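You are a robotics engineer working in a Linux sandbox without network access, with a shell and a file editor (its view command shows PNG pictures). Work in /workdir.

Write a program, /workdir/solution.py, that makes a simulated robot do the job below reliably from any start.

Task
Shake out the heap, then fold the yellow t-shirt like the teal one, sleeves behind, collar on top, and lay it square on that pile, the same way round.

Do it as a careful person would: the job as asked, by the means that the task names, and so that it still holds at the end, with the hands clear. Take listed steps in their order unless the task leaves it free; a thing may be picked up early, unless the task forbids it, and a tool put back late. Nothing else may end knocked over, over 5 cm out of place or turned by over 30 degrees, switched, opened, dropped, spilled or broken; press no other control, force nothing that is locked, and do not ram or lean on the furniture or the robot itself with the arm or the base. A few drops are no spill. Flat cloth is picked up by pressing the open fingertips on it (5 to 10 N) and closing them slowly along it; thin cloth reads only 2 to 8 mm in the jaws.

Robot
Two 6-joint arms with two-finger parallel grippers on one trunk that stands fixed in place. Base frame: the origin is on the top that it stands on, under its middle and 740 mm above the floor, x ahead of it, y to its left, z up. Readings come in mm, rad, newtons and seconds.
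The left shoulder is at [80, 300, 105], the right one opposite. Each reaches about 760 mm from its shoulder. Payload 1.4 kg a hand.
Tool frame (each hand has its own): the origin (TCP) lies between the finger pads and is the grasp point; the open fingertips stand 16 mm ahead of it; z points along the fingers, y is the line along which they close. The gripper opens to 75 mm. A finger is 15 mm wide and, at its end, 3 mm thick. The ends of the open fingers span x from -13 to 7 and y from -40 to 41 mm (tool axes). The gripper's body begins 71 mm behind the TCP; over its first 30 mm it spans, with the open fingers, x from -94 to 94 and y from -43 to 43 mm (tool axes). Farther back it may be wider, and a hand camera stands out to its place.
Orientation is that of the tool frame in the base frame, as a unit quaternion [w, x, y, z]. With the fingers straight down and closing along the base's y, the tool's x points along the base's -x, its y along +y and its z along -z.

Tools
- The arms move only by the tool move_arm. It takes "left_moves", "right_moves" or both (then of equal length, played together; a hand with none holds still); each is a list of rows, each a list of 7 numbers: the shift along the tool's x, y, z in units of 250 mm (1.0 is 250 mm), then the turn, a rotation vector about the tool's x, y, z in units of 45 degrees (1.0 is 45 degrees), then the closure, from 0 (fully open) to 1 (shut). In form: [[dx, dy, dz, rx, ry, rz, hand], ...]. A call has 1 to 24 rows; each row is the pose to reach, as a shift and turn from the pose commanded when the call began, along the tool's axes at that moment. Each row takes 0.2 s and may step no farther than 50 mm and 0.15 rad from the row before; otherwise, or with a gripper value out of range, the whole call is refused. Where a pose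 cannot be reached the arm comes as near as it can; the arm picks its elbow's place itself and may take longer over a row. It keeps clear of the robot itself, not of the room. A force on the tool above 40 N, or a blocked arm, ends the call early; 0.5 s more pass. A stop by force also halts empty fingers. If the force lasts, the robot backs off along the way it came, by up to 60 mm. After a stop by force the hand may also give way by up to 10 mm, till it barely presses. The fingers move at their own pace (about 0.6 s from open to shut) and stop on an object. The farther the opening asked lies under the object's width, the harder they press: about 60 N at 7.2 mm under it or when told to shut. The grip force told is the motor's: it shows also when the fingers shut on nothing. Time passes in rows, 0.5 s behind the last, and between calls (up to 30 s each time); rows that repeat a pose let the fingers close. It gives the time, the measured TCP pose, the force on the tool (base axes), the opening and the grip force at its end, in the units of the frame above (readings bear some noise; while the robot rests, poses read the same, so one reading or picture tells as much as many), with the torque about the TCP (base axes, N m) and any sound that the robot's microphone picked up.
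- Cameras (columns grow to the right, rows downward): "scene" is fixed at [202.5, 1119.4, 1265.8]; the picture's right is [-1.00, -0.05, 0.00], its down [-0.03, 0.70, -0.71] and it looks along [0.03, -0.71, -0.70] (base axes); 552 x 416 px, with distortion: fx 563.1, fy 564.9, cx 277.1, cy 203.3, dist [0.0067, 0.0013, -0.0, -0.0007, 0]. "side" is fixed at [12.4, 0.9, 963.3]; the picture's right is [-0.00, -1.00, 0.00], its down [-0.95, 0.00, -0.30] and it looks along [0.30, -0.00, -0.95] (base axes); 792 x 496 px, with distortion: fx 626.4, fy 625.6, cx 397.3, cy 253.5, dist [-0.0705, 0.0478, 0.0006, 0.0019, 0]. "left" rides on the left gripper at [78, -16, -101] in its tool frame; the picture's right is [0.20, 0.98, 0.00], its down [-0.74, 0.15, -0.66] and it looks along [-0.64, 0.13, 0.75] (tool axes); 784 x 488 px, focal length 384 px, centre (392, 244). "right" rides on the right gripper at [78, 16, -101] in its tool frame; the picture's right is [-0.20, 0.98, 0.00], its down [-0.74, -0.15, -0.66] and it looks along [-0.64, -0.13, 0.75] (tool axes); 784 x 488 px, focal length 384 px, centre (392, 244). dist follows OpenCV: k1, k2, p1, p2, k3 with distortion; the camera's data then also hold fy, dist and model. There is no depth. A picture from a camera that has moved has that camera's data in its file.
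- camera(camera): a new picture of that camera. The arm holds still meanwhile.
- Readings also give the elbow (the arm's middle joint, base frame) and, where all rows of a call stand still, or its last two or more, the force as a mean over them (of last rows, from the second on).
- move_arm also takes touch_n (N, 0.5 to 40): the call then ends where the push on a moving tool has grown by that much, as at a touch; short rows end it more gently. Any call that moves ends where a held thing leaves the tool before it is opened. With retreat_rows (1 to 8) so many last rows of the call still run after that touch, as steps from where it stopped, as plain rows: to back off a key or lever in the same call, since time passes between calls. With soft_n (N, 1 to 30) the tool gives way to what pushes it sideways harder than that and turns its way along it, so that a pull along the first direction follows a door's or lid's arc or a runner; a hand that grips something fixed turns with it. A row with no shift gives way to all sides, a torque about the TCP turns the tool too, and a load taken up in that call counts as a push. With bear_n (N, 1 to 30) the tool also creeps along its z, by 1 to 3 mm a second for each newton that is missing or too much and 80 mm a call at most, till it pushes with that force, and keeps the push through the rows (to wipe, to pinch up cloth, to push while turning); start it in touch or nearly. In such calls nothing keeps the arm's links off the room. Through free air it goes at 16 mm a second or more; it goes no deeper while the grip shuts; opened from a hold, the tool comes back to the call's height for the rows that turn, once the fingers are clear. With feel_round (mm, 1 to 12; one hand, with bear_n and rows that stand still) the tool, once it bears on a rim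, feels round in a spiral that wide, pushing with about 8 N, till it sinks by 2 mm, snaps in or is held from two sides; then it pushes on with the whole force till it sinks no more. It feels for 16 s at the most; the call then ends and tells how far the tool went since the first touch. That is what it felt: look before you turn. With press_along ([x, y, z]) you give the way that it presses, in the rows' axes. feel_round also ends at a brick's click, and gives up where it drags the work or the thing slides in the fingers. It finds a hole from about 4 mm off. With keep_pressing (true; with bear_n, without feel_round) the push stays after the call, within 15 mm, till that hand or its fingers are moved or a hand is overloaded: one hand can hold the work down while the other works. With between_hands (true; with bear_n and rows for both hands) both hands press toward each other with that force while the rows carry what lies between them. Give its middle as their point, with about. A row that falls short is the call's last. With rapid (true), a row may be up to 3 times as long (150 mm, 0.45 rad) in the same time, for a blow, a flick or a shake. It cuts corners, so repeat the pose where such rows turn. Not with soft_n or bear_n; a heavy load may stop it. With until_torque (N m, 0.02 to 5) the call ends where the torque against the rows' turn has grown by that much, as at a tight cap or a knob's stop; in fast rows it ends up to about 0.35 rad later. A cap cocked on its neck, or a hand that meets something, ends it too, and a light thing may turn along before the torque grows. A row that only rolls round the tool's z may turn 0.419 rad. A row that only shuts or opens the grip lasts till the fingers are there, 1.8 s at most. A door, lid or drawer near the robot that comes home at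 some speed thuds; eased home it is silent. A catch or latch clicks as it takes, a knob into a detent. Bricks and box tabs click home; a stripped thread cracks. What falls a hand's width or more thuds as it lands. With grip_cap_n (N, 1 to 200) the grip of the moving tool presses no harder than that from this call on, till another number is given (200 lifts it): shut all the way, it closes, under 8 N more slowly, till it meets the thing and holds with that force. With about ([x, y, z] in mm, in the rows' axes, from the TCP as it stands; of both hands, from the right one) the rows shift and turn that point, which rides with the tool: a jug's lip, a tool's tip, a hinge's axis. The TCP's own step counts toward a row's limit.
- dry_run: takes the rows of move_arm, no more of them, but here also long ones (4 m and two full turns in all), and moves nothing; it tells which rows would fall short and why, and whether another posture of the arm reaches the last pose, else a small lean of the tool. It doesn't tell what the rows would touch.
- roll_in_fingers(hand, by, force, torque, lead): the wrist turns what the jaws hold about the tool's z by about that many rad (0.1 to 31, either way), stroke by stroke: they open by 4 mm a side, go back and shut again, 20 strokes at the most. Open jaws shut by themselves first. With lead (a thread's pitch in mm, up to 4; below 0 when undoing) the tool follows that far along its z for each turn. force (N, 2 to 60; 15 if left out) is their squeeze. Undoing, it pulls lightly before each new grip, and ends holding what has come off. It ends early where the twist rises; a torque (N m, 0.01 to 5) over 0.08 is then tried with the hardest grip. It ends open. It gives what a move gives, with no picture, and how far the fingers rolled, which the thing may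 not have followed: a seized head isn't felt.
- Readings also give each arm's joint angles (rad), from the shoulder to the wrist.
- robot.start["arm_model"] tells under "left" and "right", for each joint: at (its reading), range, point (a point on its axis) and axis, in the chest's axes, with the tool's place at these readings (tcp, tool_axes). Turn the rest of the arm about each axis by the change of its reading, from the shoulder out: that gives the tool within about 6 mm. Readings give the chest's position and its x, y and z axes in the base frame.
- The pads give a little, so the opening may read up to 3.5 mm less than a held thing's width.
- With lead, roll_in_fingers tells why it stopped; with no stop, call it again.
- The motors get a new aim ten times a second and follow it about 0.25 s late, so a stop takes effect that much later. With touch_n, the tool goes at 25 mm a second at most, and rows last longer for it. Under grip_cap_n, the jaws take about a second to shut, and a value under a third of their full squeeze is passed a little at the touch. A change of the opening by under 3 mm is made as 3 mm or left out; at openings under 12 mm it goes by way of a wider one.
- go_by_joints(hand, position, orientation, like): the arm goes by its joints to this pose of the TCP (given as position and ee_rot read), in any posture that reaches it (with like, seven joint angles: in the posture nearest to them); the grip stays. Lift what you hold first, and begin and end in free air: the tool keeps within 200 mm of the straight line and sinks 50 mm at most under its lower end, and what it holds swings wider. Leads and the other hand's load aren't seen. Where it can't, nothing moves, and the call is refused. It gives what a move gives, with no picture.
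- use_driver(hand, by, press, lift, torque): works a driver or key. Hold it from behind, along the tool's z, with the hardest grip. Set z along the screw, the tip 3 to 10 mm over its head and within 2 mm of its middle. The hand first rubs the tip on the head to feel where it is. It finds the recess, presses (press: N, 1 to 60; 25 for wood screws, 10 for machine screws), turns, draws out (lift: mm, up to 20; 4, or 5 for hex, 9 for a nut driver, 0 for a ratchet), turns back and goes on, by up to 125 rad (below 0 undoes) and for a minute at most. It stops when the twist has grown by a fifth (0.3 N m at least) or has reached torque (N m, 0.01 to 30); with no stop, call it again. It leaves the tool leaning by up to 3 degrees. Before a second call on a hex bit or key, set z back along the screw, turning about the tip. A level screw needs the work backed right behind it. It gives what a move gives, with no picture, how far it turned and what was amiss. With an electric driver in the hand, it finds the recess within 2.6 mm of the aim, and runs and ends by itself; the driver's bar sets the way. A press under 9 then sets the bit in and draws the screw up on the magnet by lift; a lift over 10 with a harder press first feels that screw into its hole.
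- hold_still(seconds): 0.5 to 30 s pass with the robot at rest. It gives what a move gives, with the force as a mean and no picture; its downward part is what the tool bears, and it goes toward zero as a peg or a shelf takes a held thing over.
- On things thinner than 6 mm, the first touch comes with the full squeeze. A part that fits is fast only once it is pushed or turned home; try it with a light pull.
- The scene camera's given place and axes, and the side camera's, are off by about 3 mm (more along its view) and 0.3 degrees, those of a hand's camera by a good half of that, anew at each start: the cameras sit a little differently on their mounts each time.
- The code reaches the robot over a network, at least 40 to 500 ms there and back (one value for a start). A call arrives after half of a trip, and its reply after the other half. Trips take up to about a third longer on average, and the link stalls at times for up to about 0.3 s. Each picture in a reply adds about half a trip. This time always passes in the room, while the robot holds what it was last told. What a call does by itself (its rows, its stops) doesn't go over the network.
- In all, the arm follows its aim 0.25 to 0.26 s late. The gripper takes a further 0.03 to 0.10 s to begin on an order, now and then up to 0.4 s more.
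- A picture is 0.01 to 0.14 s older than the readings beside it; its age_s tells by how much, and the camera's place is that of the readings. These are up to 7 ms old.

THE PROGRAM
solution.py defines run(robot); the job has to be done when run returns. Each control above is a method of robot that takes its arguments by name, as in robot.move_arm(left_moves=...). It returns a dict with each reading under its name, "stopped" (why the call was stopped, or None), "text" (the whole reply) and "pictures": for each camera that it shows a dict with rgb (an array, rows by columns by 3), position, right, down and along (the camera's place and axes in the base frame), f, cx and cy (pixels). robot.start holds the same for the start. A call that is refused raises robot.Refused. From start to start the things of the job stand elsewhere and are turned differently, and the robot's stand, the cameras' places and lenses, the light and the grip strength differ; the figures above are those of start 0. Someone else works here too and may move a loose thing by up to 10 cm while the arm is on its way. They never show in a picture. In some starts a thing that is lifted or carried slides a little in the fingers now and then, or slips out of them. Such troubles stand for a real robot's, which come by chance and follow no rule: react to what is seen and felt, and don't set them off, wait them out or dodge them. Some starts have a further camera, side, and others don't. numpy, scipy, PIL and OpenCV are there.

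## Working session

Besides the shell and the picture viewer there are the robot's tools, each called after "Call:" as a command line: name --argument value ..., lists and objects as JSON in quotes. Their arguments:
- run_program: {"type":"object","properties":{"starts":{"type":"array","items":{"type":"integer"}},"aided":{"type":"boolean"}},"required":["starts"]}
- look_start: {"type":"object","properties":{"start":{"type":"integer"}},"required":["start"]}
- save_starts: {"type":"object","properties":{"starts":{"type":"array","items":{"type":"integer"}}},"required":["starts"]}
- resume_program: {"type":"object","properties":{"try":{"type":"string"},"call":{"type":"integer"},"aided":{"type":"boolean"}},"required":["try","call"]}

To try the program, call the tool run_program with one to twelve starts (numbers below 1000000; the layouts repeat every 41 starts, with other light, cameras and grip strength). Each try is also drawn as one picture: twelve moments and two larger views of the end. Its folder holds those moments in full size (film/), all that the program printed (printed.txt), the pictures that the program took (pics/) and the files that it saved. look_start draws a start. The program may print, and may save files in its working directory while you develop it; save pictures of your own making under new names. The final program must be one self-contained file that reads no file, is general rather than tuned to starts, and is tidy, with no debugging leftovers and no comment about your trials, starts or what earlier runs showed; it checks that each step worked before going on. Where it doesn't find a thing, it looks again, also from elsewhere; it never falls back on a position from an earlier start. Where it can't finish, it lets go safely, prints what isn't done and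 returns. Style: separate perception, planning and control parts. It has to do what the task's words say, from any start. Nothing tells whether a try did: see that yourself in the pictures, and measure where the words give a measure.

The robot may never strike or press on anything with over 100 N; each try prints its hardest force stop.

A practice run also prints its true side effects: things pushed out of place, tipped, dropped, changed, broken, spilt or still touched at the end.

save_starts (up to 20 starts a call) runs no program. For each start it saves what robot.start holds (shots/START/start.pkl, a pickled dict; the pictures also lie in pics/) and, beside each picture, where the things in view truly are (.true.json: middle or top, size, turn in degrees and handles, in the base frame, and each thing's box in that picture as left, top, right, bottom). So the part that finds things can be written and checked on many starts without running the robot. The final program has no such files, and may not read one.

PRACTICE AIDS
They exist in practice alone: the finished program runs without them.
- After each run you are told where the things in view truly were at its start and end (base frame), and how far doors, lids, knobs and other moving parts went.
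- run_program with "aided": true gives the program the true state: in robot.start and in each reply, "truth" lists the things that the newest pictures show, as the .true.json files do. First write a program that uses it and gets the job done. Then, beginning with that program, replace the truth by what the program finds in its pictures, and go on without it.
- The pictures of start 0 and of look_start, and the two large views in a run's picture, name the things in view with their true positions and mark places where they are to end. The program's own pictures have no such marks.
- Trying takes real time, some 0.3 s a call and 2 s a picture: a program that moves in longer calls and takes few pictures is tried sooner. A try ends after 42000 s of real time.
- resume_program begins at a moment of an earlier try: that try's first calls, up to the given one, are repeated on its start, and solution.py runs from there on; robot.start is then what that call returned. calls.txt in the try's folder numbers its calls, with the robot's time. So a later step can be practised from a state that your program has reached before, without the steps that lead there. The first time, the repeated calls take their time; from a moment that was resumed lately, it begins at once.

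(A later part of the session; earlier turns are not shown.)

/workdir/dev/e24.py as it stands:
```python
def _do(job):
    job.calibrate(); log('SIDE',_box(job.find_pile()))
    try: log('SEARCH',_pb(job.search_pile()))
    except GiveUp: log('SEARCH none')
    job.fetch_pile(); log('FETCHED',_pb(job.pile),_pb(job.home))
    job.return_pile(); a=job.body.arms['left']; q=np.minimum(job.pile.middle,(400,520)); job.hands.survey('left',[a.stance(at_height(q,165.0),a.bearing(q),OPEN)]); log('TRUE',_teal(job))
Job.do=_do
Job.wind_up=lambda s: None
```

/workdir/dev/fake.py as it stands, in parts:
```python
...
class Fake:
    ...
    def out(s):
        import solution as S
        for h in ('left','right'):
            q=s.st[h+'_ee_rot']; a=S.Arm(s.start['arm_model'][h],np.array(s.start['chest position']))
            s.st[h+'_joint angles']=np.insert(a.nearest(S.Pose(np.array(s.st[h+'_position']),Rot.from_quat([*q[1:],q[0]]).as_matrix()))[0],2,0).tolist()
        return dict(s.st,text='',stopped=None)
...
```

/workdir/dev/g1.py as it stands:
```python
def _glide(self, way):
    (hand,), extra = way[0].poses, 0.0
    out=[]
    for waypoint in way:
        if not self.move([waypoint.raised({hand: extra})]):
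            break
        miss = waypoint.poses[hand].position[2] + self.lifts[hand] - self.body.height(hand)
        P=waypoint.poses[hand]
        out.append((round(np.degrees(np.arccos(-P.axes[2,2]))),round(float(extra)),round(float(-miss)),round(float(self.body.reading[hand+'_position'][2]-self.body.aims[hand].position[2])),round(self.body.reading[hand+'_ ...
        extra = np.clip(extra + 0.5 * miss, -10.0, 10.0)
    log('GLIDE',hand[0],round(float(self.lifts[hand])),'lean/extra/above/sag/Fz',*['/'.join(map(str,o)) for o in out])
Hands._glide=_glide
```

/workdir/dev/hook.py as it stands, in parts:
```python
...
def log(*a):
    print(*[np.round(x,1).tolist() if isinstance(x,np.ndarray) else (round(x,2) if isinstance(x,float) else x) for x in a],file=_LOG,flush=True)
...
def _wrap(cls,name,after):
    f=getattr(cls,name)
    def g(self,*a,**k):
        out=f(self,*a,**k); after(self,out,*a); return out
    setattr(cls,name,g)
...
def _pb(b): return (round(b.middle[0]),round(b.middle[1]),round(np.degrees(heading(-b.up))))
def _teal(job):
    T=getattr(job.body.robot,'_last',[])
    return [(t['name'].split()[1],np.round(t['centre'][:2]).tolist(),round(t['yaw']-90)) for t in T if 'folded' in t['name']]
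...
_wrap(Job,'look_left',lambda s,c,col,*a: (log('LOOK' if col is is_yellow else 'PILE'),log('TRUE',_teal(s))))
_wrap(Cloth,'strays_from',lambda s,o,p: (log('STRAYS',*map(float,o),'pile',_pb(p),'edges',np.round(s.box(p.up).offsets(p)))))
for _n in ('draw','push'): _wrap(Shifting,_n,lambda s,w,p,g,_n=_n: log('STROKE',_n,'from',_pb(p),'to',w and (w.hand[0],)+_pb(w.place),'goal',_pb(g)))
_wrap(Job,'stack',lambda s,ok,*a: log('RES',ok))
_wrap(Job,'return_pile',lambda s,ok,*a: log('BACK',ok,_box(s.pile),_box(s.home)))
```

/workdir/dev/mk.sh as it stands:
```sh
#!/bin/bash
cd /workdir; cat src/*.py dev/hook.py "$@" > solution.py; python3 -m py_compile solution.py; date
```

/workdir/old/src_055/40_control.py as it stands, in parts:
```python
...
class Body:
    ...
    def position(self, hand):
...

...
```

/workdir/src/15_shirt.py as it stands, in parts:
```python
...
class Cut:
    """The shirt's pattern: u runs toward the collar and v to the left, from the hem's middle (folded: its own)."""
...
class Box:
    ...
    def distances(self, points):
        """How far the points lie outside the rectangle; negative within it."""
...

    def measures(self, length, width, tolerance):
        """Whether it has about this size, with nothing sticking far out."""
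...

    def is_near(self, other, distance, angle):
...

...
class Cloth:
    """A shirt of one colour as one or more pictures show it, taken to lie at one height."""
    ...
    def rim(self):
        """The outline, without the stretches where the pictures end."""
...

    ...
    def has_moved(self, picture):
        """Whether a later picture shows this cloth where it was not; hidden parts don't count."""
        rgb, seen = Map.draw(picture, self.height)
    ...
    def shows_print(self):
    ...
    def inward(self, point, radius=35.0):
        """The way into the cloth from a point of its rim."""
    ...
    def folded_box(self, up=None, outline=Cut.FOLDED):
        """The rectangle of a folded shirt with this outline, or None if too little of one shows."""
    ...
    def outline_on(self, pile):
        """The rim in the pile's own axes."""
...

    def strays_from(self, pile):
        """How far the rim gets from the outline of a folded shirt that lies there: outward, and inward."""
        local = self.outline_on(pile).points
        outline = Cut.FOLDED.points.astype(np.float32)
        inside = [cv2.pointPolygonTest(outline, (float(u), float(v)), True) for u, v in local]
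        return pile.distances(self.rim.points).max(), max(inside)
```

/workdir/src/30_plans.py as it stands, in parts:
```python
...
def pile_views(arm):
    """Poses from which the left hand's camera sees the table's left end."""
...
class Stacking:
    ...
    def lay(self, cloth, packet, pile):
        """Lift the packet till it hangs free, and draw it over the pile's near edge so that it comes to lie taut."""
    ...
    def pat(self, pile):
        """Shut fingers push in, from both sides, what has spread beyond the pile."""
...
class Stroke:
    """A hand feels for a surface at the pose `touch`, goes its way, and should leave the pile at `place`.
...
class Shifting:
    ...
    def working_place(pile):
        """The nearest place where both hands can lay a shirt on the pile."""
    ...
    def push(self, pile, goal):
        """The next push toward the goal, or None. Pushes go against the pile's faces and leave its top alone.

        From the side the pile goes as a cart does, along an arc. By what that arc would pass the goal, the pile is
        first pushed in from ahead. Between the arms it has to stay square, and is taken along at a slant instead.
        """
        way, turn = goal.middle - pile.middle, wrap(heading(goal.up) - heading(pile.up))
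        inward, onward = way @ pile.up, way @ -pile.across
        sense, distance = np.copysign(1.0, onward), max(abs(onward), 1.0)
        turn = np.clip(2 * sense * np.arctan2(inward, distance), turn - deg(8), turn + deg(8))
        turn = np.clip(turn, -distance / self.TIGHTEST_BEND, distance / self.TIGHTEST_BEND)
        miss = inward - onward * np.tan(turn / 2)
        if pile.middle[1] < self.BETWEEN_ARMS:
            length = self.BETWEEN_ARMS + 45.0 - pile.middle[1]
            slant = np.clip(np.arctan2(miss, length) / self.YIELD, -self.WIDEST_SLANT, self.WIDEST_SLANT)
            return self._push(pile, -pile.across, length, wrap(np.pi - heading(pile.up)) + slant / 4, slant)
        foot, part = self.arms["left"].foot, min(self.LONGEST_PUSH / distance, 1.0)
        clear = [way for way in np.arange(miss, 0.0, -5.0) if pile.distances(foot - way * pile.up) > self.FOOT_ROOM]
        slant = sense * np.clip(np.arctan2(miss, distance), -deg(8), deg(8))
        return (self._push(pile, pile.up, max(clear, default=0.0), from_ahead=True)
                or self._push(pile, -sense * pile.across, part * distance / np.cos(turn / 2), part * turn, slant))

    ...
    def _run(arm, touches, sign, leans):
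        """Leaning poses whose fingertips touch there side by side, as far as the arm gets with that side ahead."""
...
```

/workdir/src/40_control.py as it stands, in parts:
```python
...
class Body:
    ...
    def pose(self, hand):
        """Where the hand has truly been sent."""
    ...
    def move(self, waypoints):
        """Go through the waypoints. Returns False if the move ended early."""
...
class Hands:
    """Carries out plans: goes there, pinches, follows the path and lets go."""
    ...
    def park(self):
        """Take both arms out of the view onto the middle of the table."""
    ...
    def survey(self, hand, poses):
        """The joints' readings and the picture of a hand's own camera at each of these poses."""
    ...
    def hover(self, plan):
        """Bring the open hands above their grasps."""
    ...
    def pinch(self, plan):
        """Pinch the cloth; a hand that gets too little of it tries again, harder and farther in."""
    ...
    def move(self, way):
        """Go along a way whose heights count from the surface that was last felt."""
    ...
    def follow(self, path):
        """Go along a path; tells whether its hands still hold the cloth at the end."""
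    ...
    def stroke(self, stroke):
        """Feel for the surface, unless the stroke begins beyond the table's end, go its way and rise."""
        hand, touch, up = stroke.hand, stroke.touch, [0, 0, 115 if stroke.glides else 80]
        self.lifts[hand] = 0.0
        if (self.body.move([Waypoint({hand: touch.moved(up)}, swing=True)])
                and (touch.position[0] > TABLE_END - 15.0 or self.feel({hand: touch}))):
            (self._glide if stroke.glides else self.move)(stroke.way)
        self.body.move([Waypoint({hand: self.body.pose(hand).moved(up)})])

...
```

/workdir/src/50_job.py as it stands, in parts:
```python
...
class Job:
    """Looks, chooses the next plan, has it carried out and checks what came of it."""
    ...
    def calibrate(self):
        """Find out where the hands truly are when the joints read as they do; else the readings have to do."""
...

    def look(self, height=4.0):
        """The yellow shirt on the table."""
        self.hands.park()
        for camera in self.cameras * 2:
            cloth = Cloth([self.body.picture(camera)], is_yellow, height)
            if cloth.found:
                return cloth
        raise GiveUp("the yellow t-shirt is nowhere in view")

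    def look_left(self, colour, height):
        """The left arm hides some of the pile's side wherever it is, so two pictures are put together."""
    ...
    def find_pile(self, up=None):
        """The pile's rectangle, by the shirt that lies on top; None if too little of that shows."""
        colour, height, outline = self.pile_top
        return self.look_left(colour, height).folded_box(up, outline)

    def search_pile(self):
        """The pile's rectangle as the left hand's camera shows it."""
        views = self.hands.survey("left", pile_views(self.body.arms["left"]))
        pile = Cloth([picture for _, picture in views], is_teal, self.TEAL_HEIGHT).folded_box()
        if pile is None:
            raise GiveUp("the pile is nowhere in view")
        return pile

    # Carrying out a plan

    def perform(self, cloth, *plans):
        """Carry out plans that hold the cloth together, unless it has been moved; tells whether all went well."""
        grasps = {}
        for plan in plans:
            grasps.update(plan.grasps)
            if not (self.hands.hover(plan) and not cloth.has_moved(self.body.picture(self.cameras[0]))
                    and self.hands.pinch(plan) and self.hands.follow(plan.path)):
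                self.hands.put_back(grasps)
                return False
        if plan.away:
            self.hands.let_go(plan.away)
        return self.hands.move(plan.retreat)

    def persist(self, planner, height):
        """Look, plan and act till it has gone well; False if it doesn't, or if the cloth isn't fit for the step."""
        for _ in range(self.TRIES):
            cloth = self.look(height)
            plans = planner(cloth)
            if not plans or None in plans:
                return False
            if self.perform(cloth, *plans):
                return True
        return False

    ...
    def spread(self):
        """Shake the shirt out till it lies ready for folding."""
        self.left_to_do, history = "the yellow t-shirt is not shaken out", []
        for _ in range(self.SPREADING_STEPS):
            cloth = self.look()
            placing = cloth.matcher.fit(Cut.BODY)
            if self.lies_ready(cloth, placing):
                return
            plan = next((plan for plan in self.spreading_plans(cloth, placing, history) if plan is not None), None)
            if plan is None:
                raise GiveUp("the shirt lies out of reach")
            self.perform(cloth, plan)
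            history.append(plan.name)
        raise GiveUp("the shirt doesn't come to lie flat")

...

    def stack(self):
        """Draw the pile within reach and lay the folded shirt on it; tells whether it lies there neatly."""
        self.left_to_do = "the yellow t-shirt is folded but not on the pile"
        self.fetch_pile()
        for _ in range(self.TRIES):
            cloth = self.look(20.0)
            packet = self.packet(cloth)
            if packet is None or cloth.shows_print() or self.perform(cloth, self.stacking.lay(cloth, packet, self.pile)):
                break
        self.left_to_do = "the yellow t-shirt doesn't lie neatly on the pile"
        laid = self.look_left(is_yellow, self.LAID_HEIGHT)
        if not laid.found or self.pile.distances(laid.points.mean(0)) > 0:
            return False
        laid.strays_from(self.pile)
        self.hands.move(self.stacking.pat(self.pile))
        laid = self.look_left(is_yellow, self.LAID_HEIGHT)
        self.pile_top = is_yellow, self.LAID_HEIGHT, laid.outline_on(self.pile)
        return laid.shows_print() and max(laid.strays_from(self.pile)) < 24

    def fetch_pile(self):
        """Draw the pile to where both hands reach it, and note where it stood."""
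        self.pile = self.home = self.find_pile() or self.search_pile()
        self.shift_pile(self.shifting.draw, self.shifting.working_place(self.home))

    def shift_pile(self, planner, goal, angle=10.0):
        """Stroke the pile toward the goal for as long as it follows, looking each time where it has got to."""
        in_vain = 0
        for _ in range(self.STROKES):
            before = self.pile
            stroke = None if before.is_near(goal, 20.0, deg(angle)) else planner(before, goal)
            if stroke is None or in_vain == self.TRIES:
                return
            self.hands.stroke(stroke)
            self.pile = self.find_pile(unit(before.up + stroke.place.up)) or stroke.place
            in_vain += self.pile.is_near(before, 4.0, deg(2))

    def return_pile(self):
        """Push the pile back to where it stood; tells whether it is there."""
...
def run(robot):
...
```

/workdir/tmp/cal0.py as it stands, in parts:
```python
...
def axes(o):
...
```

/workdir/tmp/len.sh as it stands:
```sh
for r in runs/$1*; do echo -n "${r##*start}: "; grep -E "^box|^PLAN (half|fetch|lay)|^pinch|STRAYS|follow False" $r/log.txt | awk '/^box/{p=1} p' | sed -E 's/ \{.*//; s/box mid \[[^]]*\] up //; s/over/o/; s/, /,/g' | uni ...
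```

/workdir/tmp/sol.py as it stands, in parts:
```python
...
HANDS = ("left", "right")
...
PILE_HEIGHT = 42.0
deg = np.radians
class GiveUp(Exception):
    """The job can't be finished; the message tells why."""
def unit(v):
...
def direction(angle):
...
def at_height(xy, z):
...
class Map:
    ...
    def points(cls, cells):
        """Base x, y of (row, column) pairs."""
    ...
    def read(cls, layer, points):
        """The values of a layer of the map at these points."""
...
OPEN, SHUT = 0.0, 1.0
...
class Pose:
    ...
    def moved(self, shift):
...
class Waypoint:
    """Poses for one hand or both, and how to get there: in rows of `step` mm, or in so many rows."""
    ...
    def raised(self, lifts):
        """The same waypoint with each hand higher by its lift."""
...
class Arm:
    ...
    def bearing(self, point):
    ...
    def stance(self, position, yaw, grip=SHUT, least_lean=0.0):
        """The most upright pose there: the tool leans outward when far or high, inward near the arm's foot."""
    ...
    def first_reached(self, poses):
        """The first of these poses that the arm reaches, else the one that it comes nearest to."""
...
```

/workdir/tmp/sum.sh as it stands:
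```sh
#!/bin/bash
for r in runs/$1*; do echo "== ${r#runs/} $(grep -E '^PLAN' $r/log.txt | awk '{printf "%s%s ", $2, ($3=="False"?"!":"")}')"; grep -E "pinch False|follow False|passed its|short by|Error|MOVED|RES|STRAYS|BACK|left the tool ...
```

```bash
cd /workdir && grep -B9 -A2 "passed its limit" runs/060_start*/log.txt | sed -E 's/real [0-9]+ move_arm//; s/runs.060_start//; s/.log.txt//' | cut -c1-170; diff <(sed -n '/def _push/,$p' old/src_058/30_plans.py) <(sed -n '/def _push/,$p' src/30_plans.py) | head -60; ls old | tr '\n' ' '
```

```text
186-TRUE [('teal', [379.0, 313.0], 18), ('red', [380.0, 299.0], 9)]
186-fit FOLDED 0.79 [382.9, 314.6] -161
186-pile mid [383.0, 315.0] up -161 L 229 W 189 over 0
186-STROKE push from (383, 315, 19) to ('l', 371, 333, 31) goal (341, 323, 28)
186-#80 t=192.6  n=15 | l [456, 285, 156] gap 75.1/0 F [2, -1, 1] 
186-#81 t=194.1  n=3 | l [468, 186, 136] gap 75.1/0 F [-6, 3, -2] 
186-#82 t=196.7  n=8 | l [470, 185, 19] gap 74.9/0 F [-1, -1, 7] 
186-feel True {'l': 0.1}
186-#83 t=198.1  n=2 | l [469, 186, 29] gap 75.1/0 F [-4, 2, -1] 
186:#84 t=199.6  n=1 | l [466, 194, 21] gap 75.1/0 F [-4, 3, 0] stopped in row 1 (left hand): the force on the tool passed its limit at 40 N (the readings are from after 
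186-#85 t=201.2  n=3 | l [466, 194, 129] gap 75.1/0 F [5, -2, 1] 
186-#86 t=204.6  n=11 | l [213, -125, 205] gap 75.1/0 F [2, -5, 2] | r [186, -548, 238] gap 75.1/0 F [1, 0, 0] 
--
189-TRUE [('teal', [374.0, 324.0], 14), ('red', [373.0, 317.0], 12)]
189-fit FOLDED 1.0 [367.7, 325.3] -165
189-pile mid [368.0, 325.0] up -165 L 229 W 189 over 0
189-STROKE push from (368, 325, 15) to ('l', 265, 297, 15) goal (255, 314, 8)
189-#91 t=192.7  n=10 | l [512, 364, 136] gap 75.0/0 F [-6, -1, -2] 
189-#92 t=195.0  n=8 | l [522, 367, 16] gap 75.0/0 F [0, 0, 8] 
189-feel True {'l': -1.0}
189-#93 t=196.2  n=2 | l [521, 366, 25] gap 75.0/0 F [-4, -2, -1] 
189-#94 t=197.1  n=1 | l [508, 362, 22] gap 75.0/0 F [-2, 0, 0] 
189:#95 t=198.2  n=2 | l [504, 361, 17] gap 75.0/0 F [0, 1, 2] stopped in row 2 (left hand): the force on the tool passed its limit at 40 N (the readings are from after t
189-#96 t=199.6  n=3 | l [504, 361, 124] gap 75.0/0 F [1, 0, -1] 
189-#97 t=203.2  n=14 | l [217, -106, 197] gap 75.0/0 F [2, -3, 2] | r [205, -528, 221] gap 72.9/0 F [0, -1, 0] 
0a1,36
>     def _push(self, pile, inward, length, turn=0.0, slant=0.0, from_ahead=False):
>         """A push by the hand that gets farthest with it. From ahead the wrist can hardly lean, from the side it can."""
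>         if length < self.SHORTEST_PUSH:
>             return None
>         depth, leans = (pile.length / 2, (8, 0, -4, -7, -10, -13)) if from_ahead else (pile.width / 2, (32, 38, 26, 44, 20))
>         places, touches = self._course(pile, inward, depth - 0.7 * self.LAG, length, turn, slant)
>         runs = [(hand, self._run(self.arms[hand], touches, sign, leans)) for hand, sign in product(HANDS, (-1, 1))]
>         hand, poses = max(runs, key=lambda run: len(run[1]))
>         if len(poses) < 4:
>             return None
>         off = poses[-1].moved(at_height(-28.0 * touches[len(poses) - 1][1], 0.0))
>         steps = [Waypoint({hand: pose.moved([0, 0, 9.0])}, step=22.0) for pose in poses + [off]]
>         return Stroke(hand, poses[0], steps, places[len(poses) - 1], glides=True)
> 
>     def _course(self, pile, inward, depth, length, turn, slant):
>         """The pile's places during a push, and for each where the fingertips touch and how they face."""
>         aside = np.clip(-(self.GYRATION ** 2 * turn / length + depth * np.sin(slant)) / np.cos(slant), -44.0, 44.0)
>         places = [pile, pile]
>         touches = [(pile.middle - (depth + before) * inward + aside * left_of(inward), inward) for before in (36, 22)]
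>         for part in np.linspace(0.0, 1.0, 2 + int(length / 30.0)):
>             facing = direction(heading(inward) + part * turn)
>             middle = pile.middle + part * length * direction(heading(inward) + slant + part * turn / 2)
>             places.append(replace(pile, middle=middle, up=direction(heading(pile.up) + part * turn)))
>             touches.append((middle - depth * facing + aside * left_of(facing), facing))
>         return places, touches
> 
>     @staticmethod
>     def _run(arm, touches, sign, leans):
>         """Leaning poses whose fingertips touch there side by side, as far as the arm gets with that side ahead."""
>         def pushing(touch, facing, lean):
>             axes = tool_axes(heading(sign * facing), lean, heading(facing))
>             ahead = TIP_AHEAD * np.sin(lean) + 8.0 * np.cos(lean)
>             return Pose(at_height(touch - ahead * facing, fingertip_drop(axes, FULL_GAP)), axes)
> 
>         poses = (arm.first_reached(pushing(*touch, lean) for lean in deg(leans)) for touch in touches)
>         return list(takewhile(arm.reaches, poses))
30_plans_029.py 30_plans_031B.py 30_plans_032A.py hook.py prim.py src_020 src_023 src_026 src_037 src_043 src_047 src_049 src_053 src_055 src_058 src_v1 
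```

```bash
cd /workdir && bash tmp/len.sh 059 | cut -c1-620; cat tmp/end.py
```

```text
129: 0 417x180 o 2 [173,180,183,176,172];half; [3.9,3.1];0 211x180 o 3 [185,181,180,177,171];fetch; [5.6];5 216x177 o 3 [178,175,176,175,167];5 216x177 o 3 [178,175,176,176,167];lay; [7.0,5.9];-179 228x204 o 8 [183,189,202,217,219];STRAYS 17.81 -0.91 pile (399,167,1) edges [3.0,11.0,4.0,-4.0];-180 229x197 o 7 [184,190,195,205,204];STRAYS 13.11 -0.91 pile (399,167,1) edges [4.0,7.0,4.0,-1.0];
130: 2 424x183 o 2 [177,184,185,178,171];half; [3.6,4.0];3 210x186 o 2 [188,185,185,182,173];fetch; [4.0];3 220x180 o 2 [179,181,182,176,165];3 220x180 o 2 [178,180,182,177,165];lay; [6.5,6.1];-180 238x195 o 8 [187,190,201,205,171];STRAYS 14.24 8.88 pile (403,164,0) edges [9.0,0.0,0.0,-6.0];-180 238x187 o 2 [187,186,190,187,169];STRAYS 10.49 8.32 pile (403,164,0) edges [9.0,-2.0,0.0,-1.0];
131: 1 422x173 o 2 [171,173,175,171,166];half; [4.2,3.2];5 206x175 o 3 [179,175,173,170,169];fetch; [4.4];2 220x170 o 2 [173,171,168,168,167];3 219x171 o 2 [173,171,168,170,169];lay; [6.0,6.1];-175 232x198 o 8 [175,185,201,209,189];STRAYS 11.03 7.76 pile (399,156,3) edges [-3.0,6.0,-6.0,-4.0];-175 232x192 o 7 [177,183,194,199,180];STRAYS 11.38 6.86 pile (399,156,3) edges [-4.0,2.0,-7.0,-1.0];
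132: 0 419x177 o 1 [167,175,178,175,175];half; [3.6,4.2];1 202x176 o 3 [177,175,176,177,172];fetch; [3.8];4 218x176 o 4 [174,173,175,175,168];4 218x176 o 4 [174,173,175,175,170];lay; [6.1,6.5];-166 229x187 o 5 [172,175,185,192,189];STRAYS 10.76 4.21 pile (413,159,10) edges [2.0,5.0,2.0,7.0];-167 231x180 o 4 [172,174,177,188,182];STRAYS 8.63 4.15 pile (413,159,10) edges [4.0,-2.0,2.0,7.0];
133: 0 424x177 o 2 [175,180,178,172,170];half; [4.4,3.9];3 210x179 o 2 [180,180,178,177,175];fetch; [4.1];1 218x174 o 3 [175,174,173,172,169];1 218x174 o 3 [175,174,172,172,169];lay; [6.2,6.9];-173 230x194 o 6 [177,184,196,201,191];STRAYS 20.05 12.36 pile (401,166,1) edges [1.0,12.0,-0.0,7.0];-174 230x189 o 4 [178,181,193,191,183];STRAYS 12.23 11.38 pile (401,166,1) edges [2.0,6.0,1.0,6.0];
134: 0 421x184 o 2 [179,186,186,179,175];half; [3.5,3.5];0 213x188 o 2 [190,188,186,178,172];fetch; [4.1];3 222x181 o 5 [183,181,179,174,163];3 221x181 o 5 [183,181,179,175,163];lay; [6.5,6.8];-178 237x191 o 4 [181,184,193,194,186];STRAYS 14.82 9.99 pile (405,163,1) edges [-3.0,10.0,-11.0,7.0];-177 238x186 o 4 [180,183,190,186,181];STRAYS 13.42 10.59 pile (405,163,1) edges [-3.0,6.0,-12.0,8.0];
135: 1 410x174 o 3 [170,174,177,172,168];half; [4.2,4.5];3 196x180 o 2 [180,179,179,179,174];fetch; [5.2];-0 208x175 o 2 [172,173,175,175,172];-0 208x175 o 2 [172,173,175,177,173];lay; [6.3,6.6];-170 219x193 o 4 [181,180,189,197,198];STRAYS 12.03 9.22 pile (410,164,8) edges [-10.0,7.0,0.0,3.0];-170 219x189 o 3 [181,180,189,191,192];STRAYS 9.32 9.79 pile (410,164,8) edges [-9.0,6.0,0.0,6.0];
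136: -1 421x172 o 2 [164,171,173,172,170];half; [4.0,3.2];-0 202x174 o 1 [173,172,173,171,168];fetch; [5.0];0 216x172 o 3 [169,171,171,169,166];0 216x172 o 3 [169,171,172,169,166];lay; [6.5,6.5];-169 231x195 o 10 [174,182,194,204,198];STRAYS 20.77 12.12 pile (403,166,6) edges [-2.0,15.0,-3.0,9.0];-169 231x187 o 9 [174,180,191,193,187];STRAYS 13.43 11.9 pile (403,166,6) edges [-0.0,7.0,-3.0,9.0];
137: 0 416x172 o 1 [168,172,173,172,172];half; [3.6,3.4];0 208x177 o 2 [175,174,175,175,173];fetch; [3.9];0 221x173 o 2 [169,171,174,174,171];0 222x174 o 2 [169,170,174,175,172];lay; [6.7,6.2];-174 230x194 o 10 [176,181,193,204,191];STRAYS 19.59 14.58 pile (401,156,2) edges [-12.0,8.0,-14.0,3.0];-175 231x188 o 6 [176,181,188,195,188];STRAYS 20.8 14.14 pile (401,156,2) edges [-12.0,4.0,-13.0,5.0];
138: 4 424x179 o 3 [171,179,182,176,171];half; [3.6,3.0];5 203x178 o 5 [185,178,175,172,168];fetch; [3.9];0 222x173 o 6 [177,172,172,169,161];lay; [6.0,6.3];-178 234x200 o 10 [181,186,198,210,195];STRAYS 20.33 7.26 pile (396,165,0) edges [6.0,15.0,1.0,4.0];-180 234x195 o 7 [184,186,192,204,190];STRAYS 14.35 6.36 pile (396,165,0) edges [7.0,10.0,2.0,4.0];
139: 3 422x174 o 2 [165,171,175,174,175];half; [3.9,3.2];5 209x176 o 2 [176,175,176,177,171];fetch; [4.8];1 212x174 o 2 [170,172,175,176,170];2 212x175 o 2 [170,172,175,176,171];lay; [6.4,6.4];-176 225x190 o 5 [171,178,189,194,190];STRAYS 13.85 8.66 pile (398,156,1) edges [-7.0,9.0,-2.0,7.0];-178 224x184 o 4 [172,176,183,186,185];STRAYS 6.27 7.94 pile (398,156,1) edges [-6.0,4.0,-1.0,9.0];
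140: -0 422x175 o 2 [169,173,177,175,173];half; [3.6,3.8];-0 210x176 o 3 [178,174,174,171,173];fetch; [4.2];0 220x172 o 3 [171,172,172,170,165];0 220x172 o 3 [171,172,172,170,166];lay; [6.2,8.9];-172 229x192 o 7 [176,187,192,200,174];STRAYS 28.04 30.5 pile (402,152,2) edges [-21.0,11.0,-21.0,8.0];-175 231x189 o 4 [178,185,189,191,166];STRAYS 28.27 30.27 pile (402,152,2) edges [-18.0,7.0,-21.0,7.0];
import sys; sys.path.insert(0,'/workdir/dev')
from view import *
ims=[]
for r in runs(sys.argv[1]):
    S=shots(r); k=[i for i,o in enumerate(S) if o['plan'].startswith('lay') and o['kind']=='LOOK']
    if not k: continue
    o=S[k[0]]; ims.append(draw(o,1.0,xr=(230,550),yr=(10,310),z=60))
save('/workdir/tmp/a.png',tile(ims,5))
```

```bash
cd /workdir && cp -r src old/src_062 && python3 - <<'E'
import re
def sub(f,a,b):
    s=open(f).read(); assert s.count(a)==1,(f,a,s.count(a)); open(f,'w').write(s.replace(a,b))
P='src/30_plans.py'
sub(P,'''        runs = [(hand, self._run(self.arms[hand], touches, sign, leans)) for hand, sign in product(HANDS, (-1, 1))]
        hand, poses = max(runs, key=lambda run: len(run[1]))
        if len(poses) < 4:
            return None
        off = poses[-1].moved(at_height(-28.0 * touches[len(poses) - 1][1], 0.0))
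        steps = [Waypoint({hand: pose.moved([0, 0, 9.0])}, step=22.0) for pose in poses + [off]]
        return Stroke(hand, poses[0], steps, places[len(poses) - 1], glides=True)
''','''        runs = [(hand, self._run(self.arms[hand], touches, sign, lean))
                for lean, hand, sign in product(deg(leans), HANDS, (-1, 1))]
        hand, poses = max(runs, key=lambda run: len(run[1]))
        if len(poses) < 4:
            return None
        stretching = inward @ direction(self.arms[hand].bearing(poses[0].position))
        steps = [Waypoint({hand: pose.moved([0, 0, 9.0 - 3.0 * stretching])}, step=22.0) for pose in poses]
        return Stroke(hand, poses[0], steps, places[len(poses) - 1], glides=True)
''')
sub(P,'''    def _run(arm, touches, sign, leans):
        """Leaning poses whose fingertips touch there side by side, as far as the arm gets with that side ahead."""
        def pushing(touch, facing, lean):
''','''    def _run(arm, touches, sign, lean):
        """Leaning poses whose fingertips touch there side by side, as far as the arm gets with that side ahead."""
        def pushing(touch, facing):
''')
sub(P,'''        poses = (arm.first_reached(pushing(*touch, lean) for lean in deg(leans)) for touch in touches)
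        return list(takewhile(arm.reaches, poses))
''','''        return list(takewhile(arm.reaches, (pushing(*touch) for touch in touches)))
''')
sub(P,'''        foot, part = self.arms["left"].foot, min(self.LONGEST_PUSH / distance, 1.0)
        clear = [way for way in np.arange(miss, 0.0, -5.0) if pile.distances(foot - way * pile.up) > self.FOOT_ROOM]
''','''        foot, part = self.arms["left"].foot, min(self.LONGEST_PUSH / distance, 1.0)
        clear = [far for far in np.arange(miss, 0.0, -5.0) if pile.distances(foot - far * pile.up) > self.FOOT_ROOM]
''')
C='src/40_control.py'
sub(C,'''            (self._glide if stroke.glides else self.move)(stroke.way)
''','''            if stroke.glides:
                self._glide(stroke)
            else:
                self.move(stroke.way)
''')
sub(C,'''    def _glide(self, way):
        """What the soft arm is too high or too low at one waypoint is made up for at the next."""
        (hand,), extra = way[0].poses, 0.0
        for waypoint in way:
            if not self.move([waypoint.raised({hand: extra})]):
                return
            miss = waypoint.poses[hand].position[2] + self.lifts[hand] - self.body.height(hand)
            extra = np.clip(extra + 0.5 * miss, -10.0, 10.0)
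''','''    def _glide(self, stroke):
        """Push and draw back. What the soft arm is too high or low at one waypoint is made up for at the next.

        Fingertips that creep up the pile's side would leave its lower shirt behind, so the push ends there.
        """
        hand, extra = stroke.hand, 0.0
        for count, waypoint in enumerate(stroke.way):
            if not self.move([waypoint.raised({hand: extra})]):
                return
            height = self.body.height(hand) - self.lifts[hand]
            extra = np.clip(extra + 0.5 * (waypoint.poses[hand].position[2] - height), -10.0, 10.0)
            if count > 2 and height - stroke.touch.position[2] > 0.4 * PILE_HEIGHT:
                break
        back = unit(stroke.way[count - 1].poses[hand].position - waypoint.poses[hand].position)
        self.body.move([Waypoint({hand: self.body.pose(hand).moved(28.0 * back + [0, 0, 4])}, step=22.0)])
''')
V='src/15_shirt.py'
sub(V,'''    def strays_from(self, pile):
        """How far the rim gets from the outline of a folded shirt that lies there: outward, and inward."""
        local = self.outline_on(pile).points
        outline = Cut.FOLDED.points.astype(np.float32)
        inside = [cv2.pointPolygonTest(outline, (float(u), float(v)), True) for u, v in local]
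        return pile.distances(self.rim.points).max(), max(inside)
''','''    def strays_from(self, pile):
        """How far the rim gets from the outline of a folded shirt that lies there, outward or inward."""
        outline = Cut.FOLDED.points.astype(np.float32)
        inside = [cv2.pointPolygonTest(outline, (float(u), float(v)), True) for u, v in self.outline_on(pile).points]
        return max(pile.distances(self.rim.points).max(), *inside)

    def lies_neatly_on(self, pile):
        """Whether the shirt lies face up on that rectangle, of its size and with nothing sticking out."""
        box = self.box(pile.up)
        return (self.shows_print() and box.measures(pile.length, pile.width, 22.0) and box.overhang < 15.0
                and self.strays_from(pile) < 24.0)
''')
J='src/50_job.py'
sub(J,'''    def look(self, height=4.0):
        """The yellow shirt on the table."""
        self.hands.park()
        for camera in self.cameras * 2:
            cloth = Cloth([self.body.picture(camera)], is_yellow, height)
            if cloth.found:
                return cloth
        raise GiveUp("the yellow t-shirt is nowhere in view")
''','''    def look(self, height=4.0, colour=is_yellow):
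        """A shirt on the middle of the table."""
        self.hands.park()
        for camera in self.cameras * 2:
            cloth = Cloth([self.body.picture(camera)], colour, height)
            if cloth.found:
                return cloth
        raise GiveUp("a t-shirt is nowhere in view")
''')
sub(J,'''        """The pile's rectangle, by the shirt that lies on top; None if too little of that shows."""
        colour, height, outline = self.pile_top
        return self.look_left(colour, height).folded_box(up, outline)

    def search_pile(self):
        """The pile's rectangle as the left hand's camera shows it."""
        views = self.hands.survey("left", pile_views(self.body.arms["left"]))
        pile = Cloth([picture for _, picture in views], is_teal, self.TEAL_HEIGHT).folded_box()
        if pile is None:
            raise GiveUp("the pile is nowhere in view")
        return pile
''','''        """The pile's rectangle by the shirt on top, from the overview or else the left hand's camera; or None."""
        colour, height, outline = self.pile_top
        pile = self.look_left(colour, height).folded_box(up, outline)
        if pile is None:
            views = self.hands.survey("left", pile_views(self.body.arms["left"]))
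            pile = Cloth([picture for _, picture in views], colour, height).folded_box(up, outline)
        return pile
''')
sub(J,'''    def perform(self, cloth, *plans):
        """Carry out plans that hold the cloth together, unless it has been moved; tells whether all went well."""
        grasps = {}
        for plan in plans:
            grasps.update(plan.grasps)
            if not (self.hands.hover(plan) and not cloth.has_moved(self.body.picture(self.cameras[0]))
                    and self.hands.pinch(plan) and self.hands.follow(plan.path)):
''','''    def still_there(self, shirts):
        picture = self.body.picture(self.cameras[0])
        return not any(shirt.has_moved(picture) for shirt in shirts)

    def perform(self, shirts, *plans):
        """Carry out plans that hold the cloth together, unless a shirt has been moved; tells whether all went well."""
        grasps = {}
        for plan in plans:
            grasps.update(plan.grasps)
            if not (self.hands.hover(plan) and self.still_there(shirts)
                    and self.hands.pinch(plan) and self.hands.follow(plan.path)):
''')
sub(J,"if self.perform(cloth, *plans):","if self.perform([cloth], *plans):")
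sub(J,'''            self.perform(cloth, plan)
            history''','''            self.perform([cloth], plan)
            history''')
sub(J,'''                self.perform(cloth, plan)
        self.pile_top''','''                self.perform([cloth], plan)
        self.pile_top''')
a=open(J).read(); i=a.index('    def stack(self):'); k=a.index('    def shift_pile(')
open(J,'w').write(a[:i]+'''    def stack(self):
        """Lay the folded shirt on the pile and pat it square; tells whether it lies there neatly."""
        self.left_to_do = "the yellow t-shirt is folded but not on the pile"
        self.pile = self.home = self.find_pile() or self.find_pile()
        if self.home is None:
            raise GiveUp("the pile is nowhere in view")
        self.lay_on_pile()
        self.left_to_do = "the yellow t-shirt doesn't lie neatly on the pile"
        laid = self.look_left(is_yellow, self.LAID_HEIGHT)
        if not laid.found or self.pile.distances(laid.points.mean(0)) > 0:
            return False
        self.hands.move(self.stacking.pat(self.pile))
        laid = self.look_left(is_yellow, self.LAID_HEIGHT)
        self.pile_top = is_yellow, self.LAID_HEIGHT, laid.outline_on(self.pile)
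        return laid.lies_neatly_on(self.pile)

    def lay_on_pile(self):
        """Draw the pile to where both hands reach it, and lay the shirt on it if that is still neatly folded."""
        for _ in range(self.TRIES):
            self.shift_pile(self.shifting.draw, self.shifting.working_place(self.home))
            cloth, top = self.look(20.0), self.look(self.TEAL_HEIGHT, is_teal)
            packet = self.packet(cloth)
            if packet is None or cloth.shows_print():
                return
            if self.perform([cloth, top], self.stacking.lay(cloth, packet, self.pile)):
                return
            self.pile = self.find_pile(self.pile.up) or self.pile

'''+a[k:])
sub(J,"before.is_near(goal, 20.0, deg(angle))","before.is_near(goal, 22.0, deg(angle))")
H='dev/hook.py'
sub(H,"log('STRAYS',*map(float,o),","log('STRAYS',float(o),")
sub(H,"if not self.move" if False else "_wrap(Job,'stack',","_wrap(Stacking,'pat',lambda s,o,p: log('PLAN pat'))\n_wrap(Job,'stack',")
open('dev/e24.py','w').write('''def _do(job):
    job.calibrate(); job.pile=job.home=job.find_pile()
    job.shift_pile(job.shifting.draw, job.shifting.working_place(job.home)); log('FETCHED',_pb(job.pile),_pb(job.home))
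    job.return_pile(); a=job.body.arms['left']; q=np.minimum(job.pile.middle,(400,520)); job.hands.survey('left',[a.stance(at_height(q,165.0),a.bearing(q),OPEN)]); log('TRUE',_teal(job))
Job.do=_do
Job.wind_up=lambda s: None
''')
open('dev/g1.py','w').write('''_gl=Hands._glide
def _glide(self, stroke):
    hand=stroke.hand; out=[]; mv=self.body.move
    def m(w):
        ok=mv(w); out.append(f"{self.body.height(hand)-self.lifts[hand]-stroke.touch.position[2]:.0f}/{self.body.reading[hand+'_ft_force'][2]:.0f}"); return ok
    self.body.move=m; _gl(self,stroke); del self.body.move
    log('GLIDE',hand[0],round(float(self.lifts[hand])),'lean',round(np.degrees(np.arccos(-stroke.touch.axes[2,2]))),f'{len(out)-1} of {len(stroke.way)}',*out)
Hands._glide=_glide
''')
E
dev/mk.sh dev/e24.py dev/g1.py && EXEC="P=[Box(np.array([250.,500]),-AHEAD,229,189)]; Job.find_pile=lambda s,*a: P.pop() if P else None" python3 dev/fake.py 19 | grep -v "^#" | tail -22 | cut -c1-200
```

```text
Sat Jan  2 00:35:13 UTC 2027
The yellow t-shirt lies folded on the pile.
STROKE draw from (250, 500, 0) to ('l', 402, 160, 0) goal (402, 160, 0)
feel True {'l': -14.1}
FETCHED (402, 160, 0) (250, 500, 0)
STROKE push from (402, 160, 0) to ('r', 337, 267, 7) goal (250, 500, 0)
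feel True {'r': -21.6}
GLIDE r -22 lean 32 8 of 8 7/1 7/1 7/1 7/1 7/1 7/1 7/1 7/1 11/1
STROKE push from (337, 267, 7) to ('l', 282, 260, 7) goal (250, 500, 0)
feel True {'l': -19.1}
GLIDE l -19 lean 8 5 of 5 12/-0 12/-0 12/-0 12/-0 12/-0 16/-0
STROKE push from (282, 260, 7) to ('l', 264, 399, 8) goal (250, 500, 0)
feel True {'l': -14.8}
GLIDE l -15 lean 32 8 of 8 11/-0 11/-0 11/-0 11/-0 11/-0 11/-0 11/-0 11/-0 15/-0
STROKE push from (264, 399, 8) to ('l', 250, 500, 8) goal (250, 500, 0)
feel True {'l': -12.4}
GLIDE l -12 lean 32 7 of 7 10/-0 10/-0 10/-0 10/-0 10/-0 10/-0 10/-0 14/-0
BACK True mid [250.0, 500.0] up -172 L 229 W 189 over 0 mid [250.0, 500.0] up -180 L 229 W 189 over 0
TRUE [('red', [218.0, 528.0], 19), ('teal', [216.0, 532.0], 22)]
```

```bash
cd /workdir && python3 - <<'E'
def sub(f,a,b):
    s=open(f).read(); assert s.count(a)==1,(f,a,s.count(a)); open(f,'w').write(s.replace(a,b))
P='src/30_plans.py'
sub(P,'''        stretching = inward @ direction(self.arms[hand].bearing(poses[0].position))
        steps = [Waypoint({hand: pose.moved([0, 0, 9.0 - 3.0 * stretching])}, step=22.0) for pose in poses]
''','''        stretching = max(inward @ direction(self.arms[hand].bearing(poses[0].position)), 0.0)
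        height = 11.0 if from_ahead else 9.0 - 3.0 * stretching
        steps = [Waypoint({hand: pose.moved([0, 0, height])}, step=22.0) for pose in poses]
''')
E
dev/mk.sh dev/e24.py dev/g1.py && EXEC="P=[Box(np.array([250.,500]),-AHEAD,229,189)]; Job.find_pile=lambda s,*a: P.pop() if P else None" python3 dev/fake.py 19 | grep GLIDE | cut -c1-200
```

```text
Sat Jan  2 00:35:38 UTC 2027
GLIDE r -22 lean 32 8 of 8 7/1 7/1 7/1 7/1 7/1 7/1 7/1 7/1 11/1
GLIDE l -19 lean 8 5 of 5 11/-0 11/-0 11/-0 11/-0 11/-0 15/-0
GLIDE l -15 lean 32 8 of 8 9/-0 9/-0 9/-0 9/-0 9/-0 9/-0 9/-0 9/-0 13/-0
GLIDE l -12 lean 32 7 of 7 9/-0 9/-0 9/-0 9/-0 9/-0 9/-0 9/-0 13/-0
```

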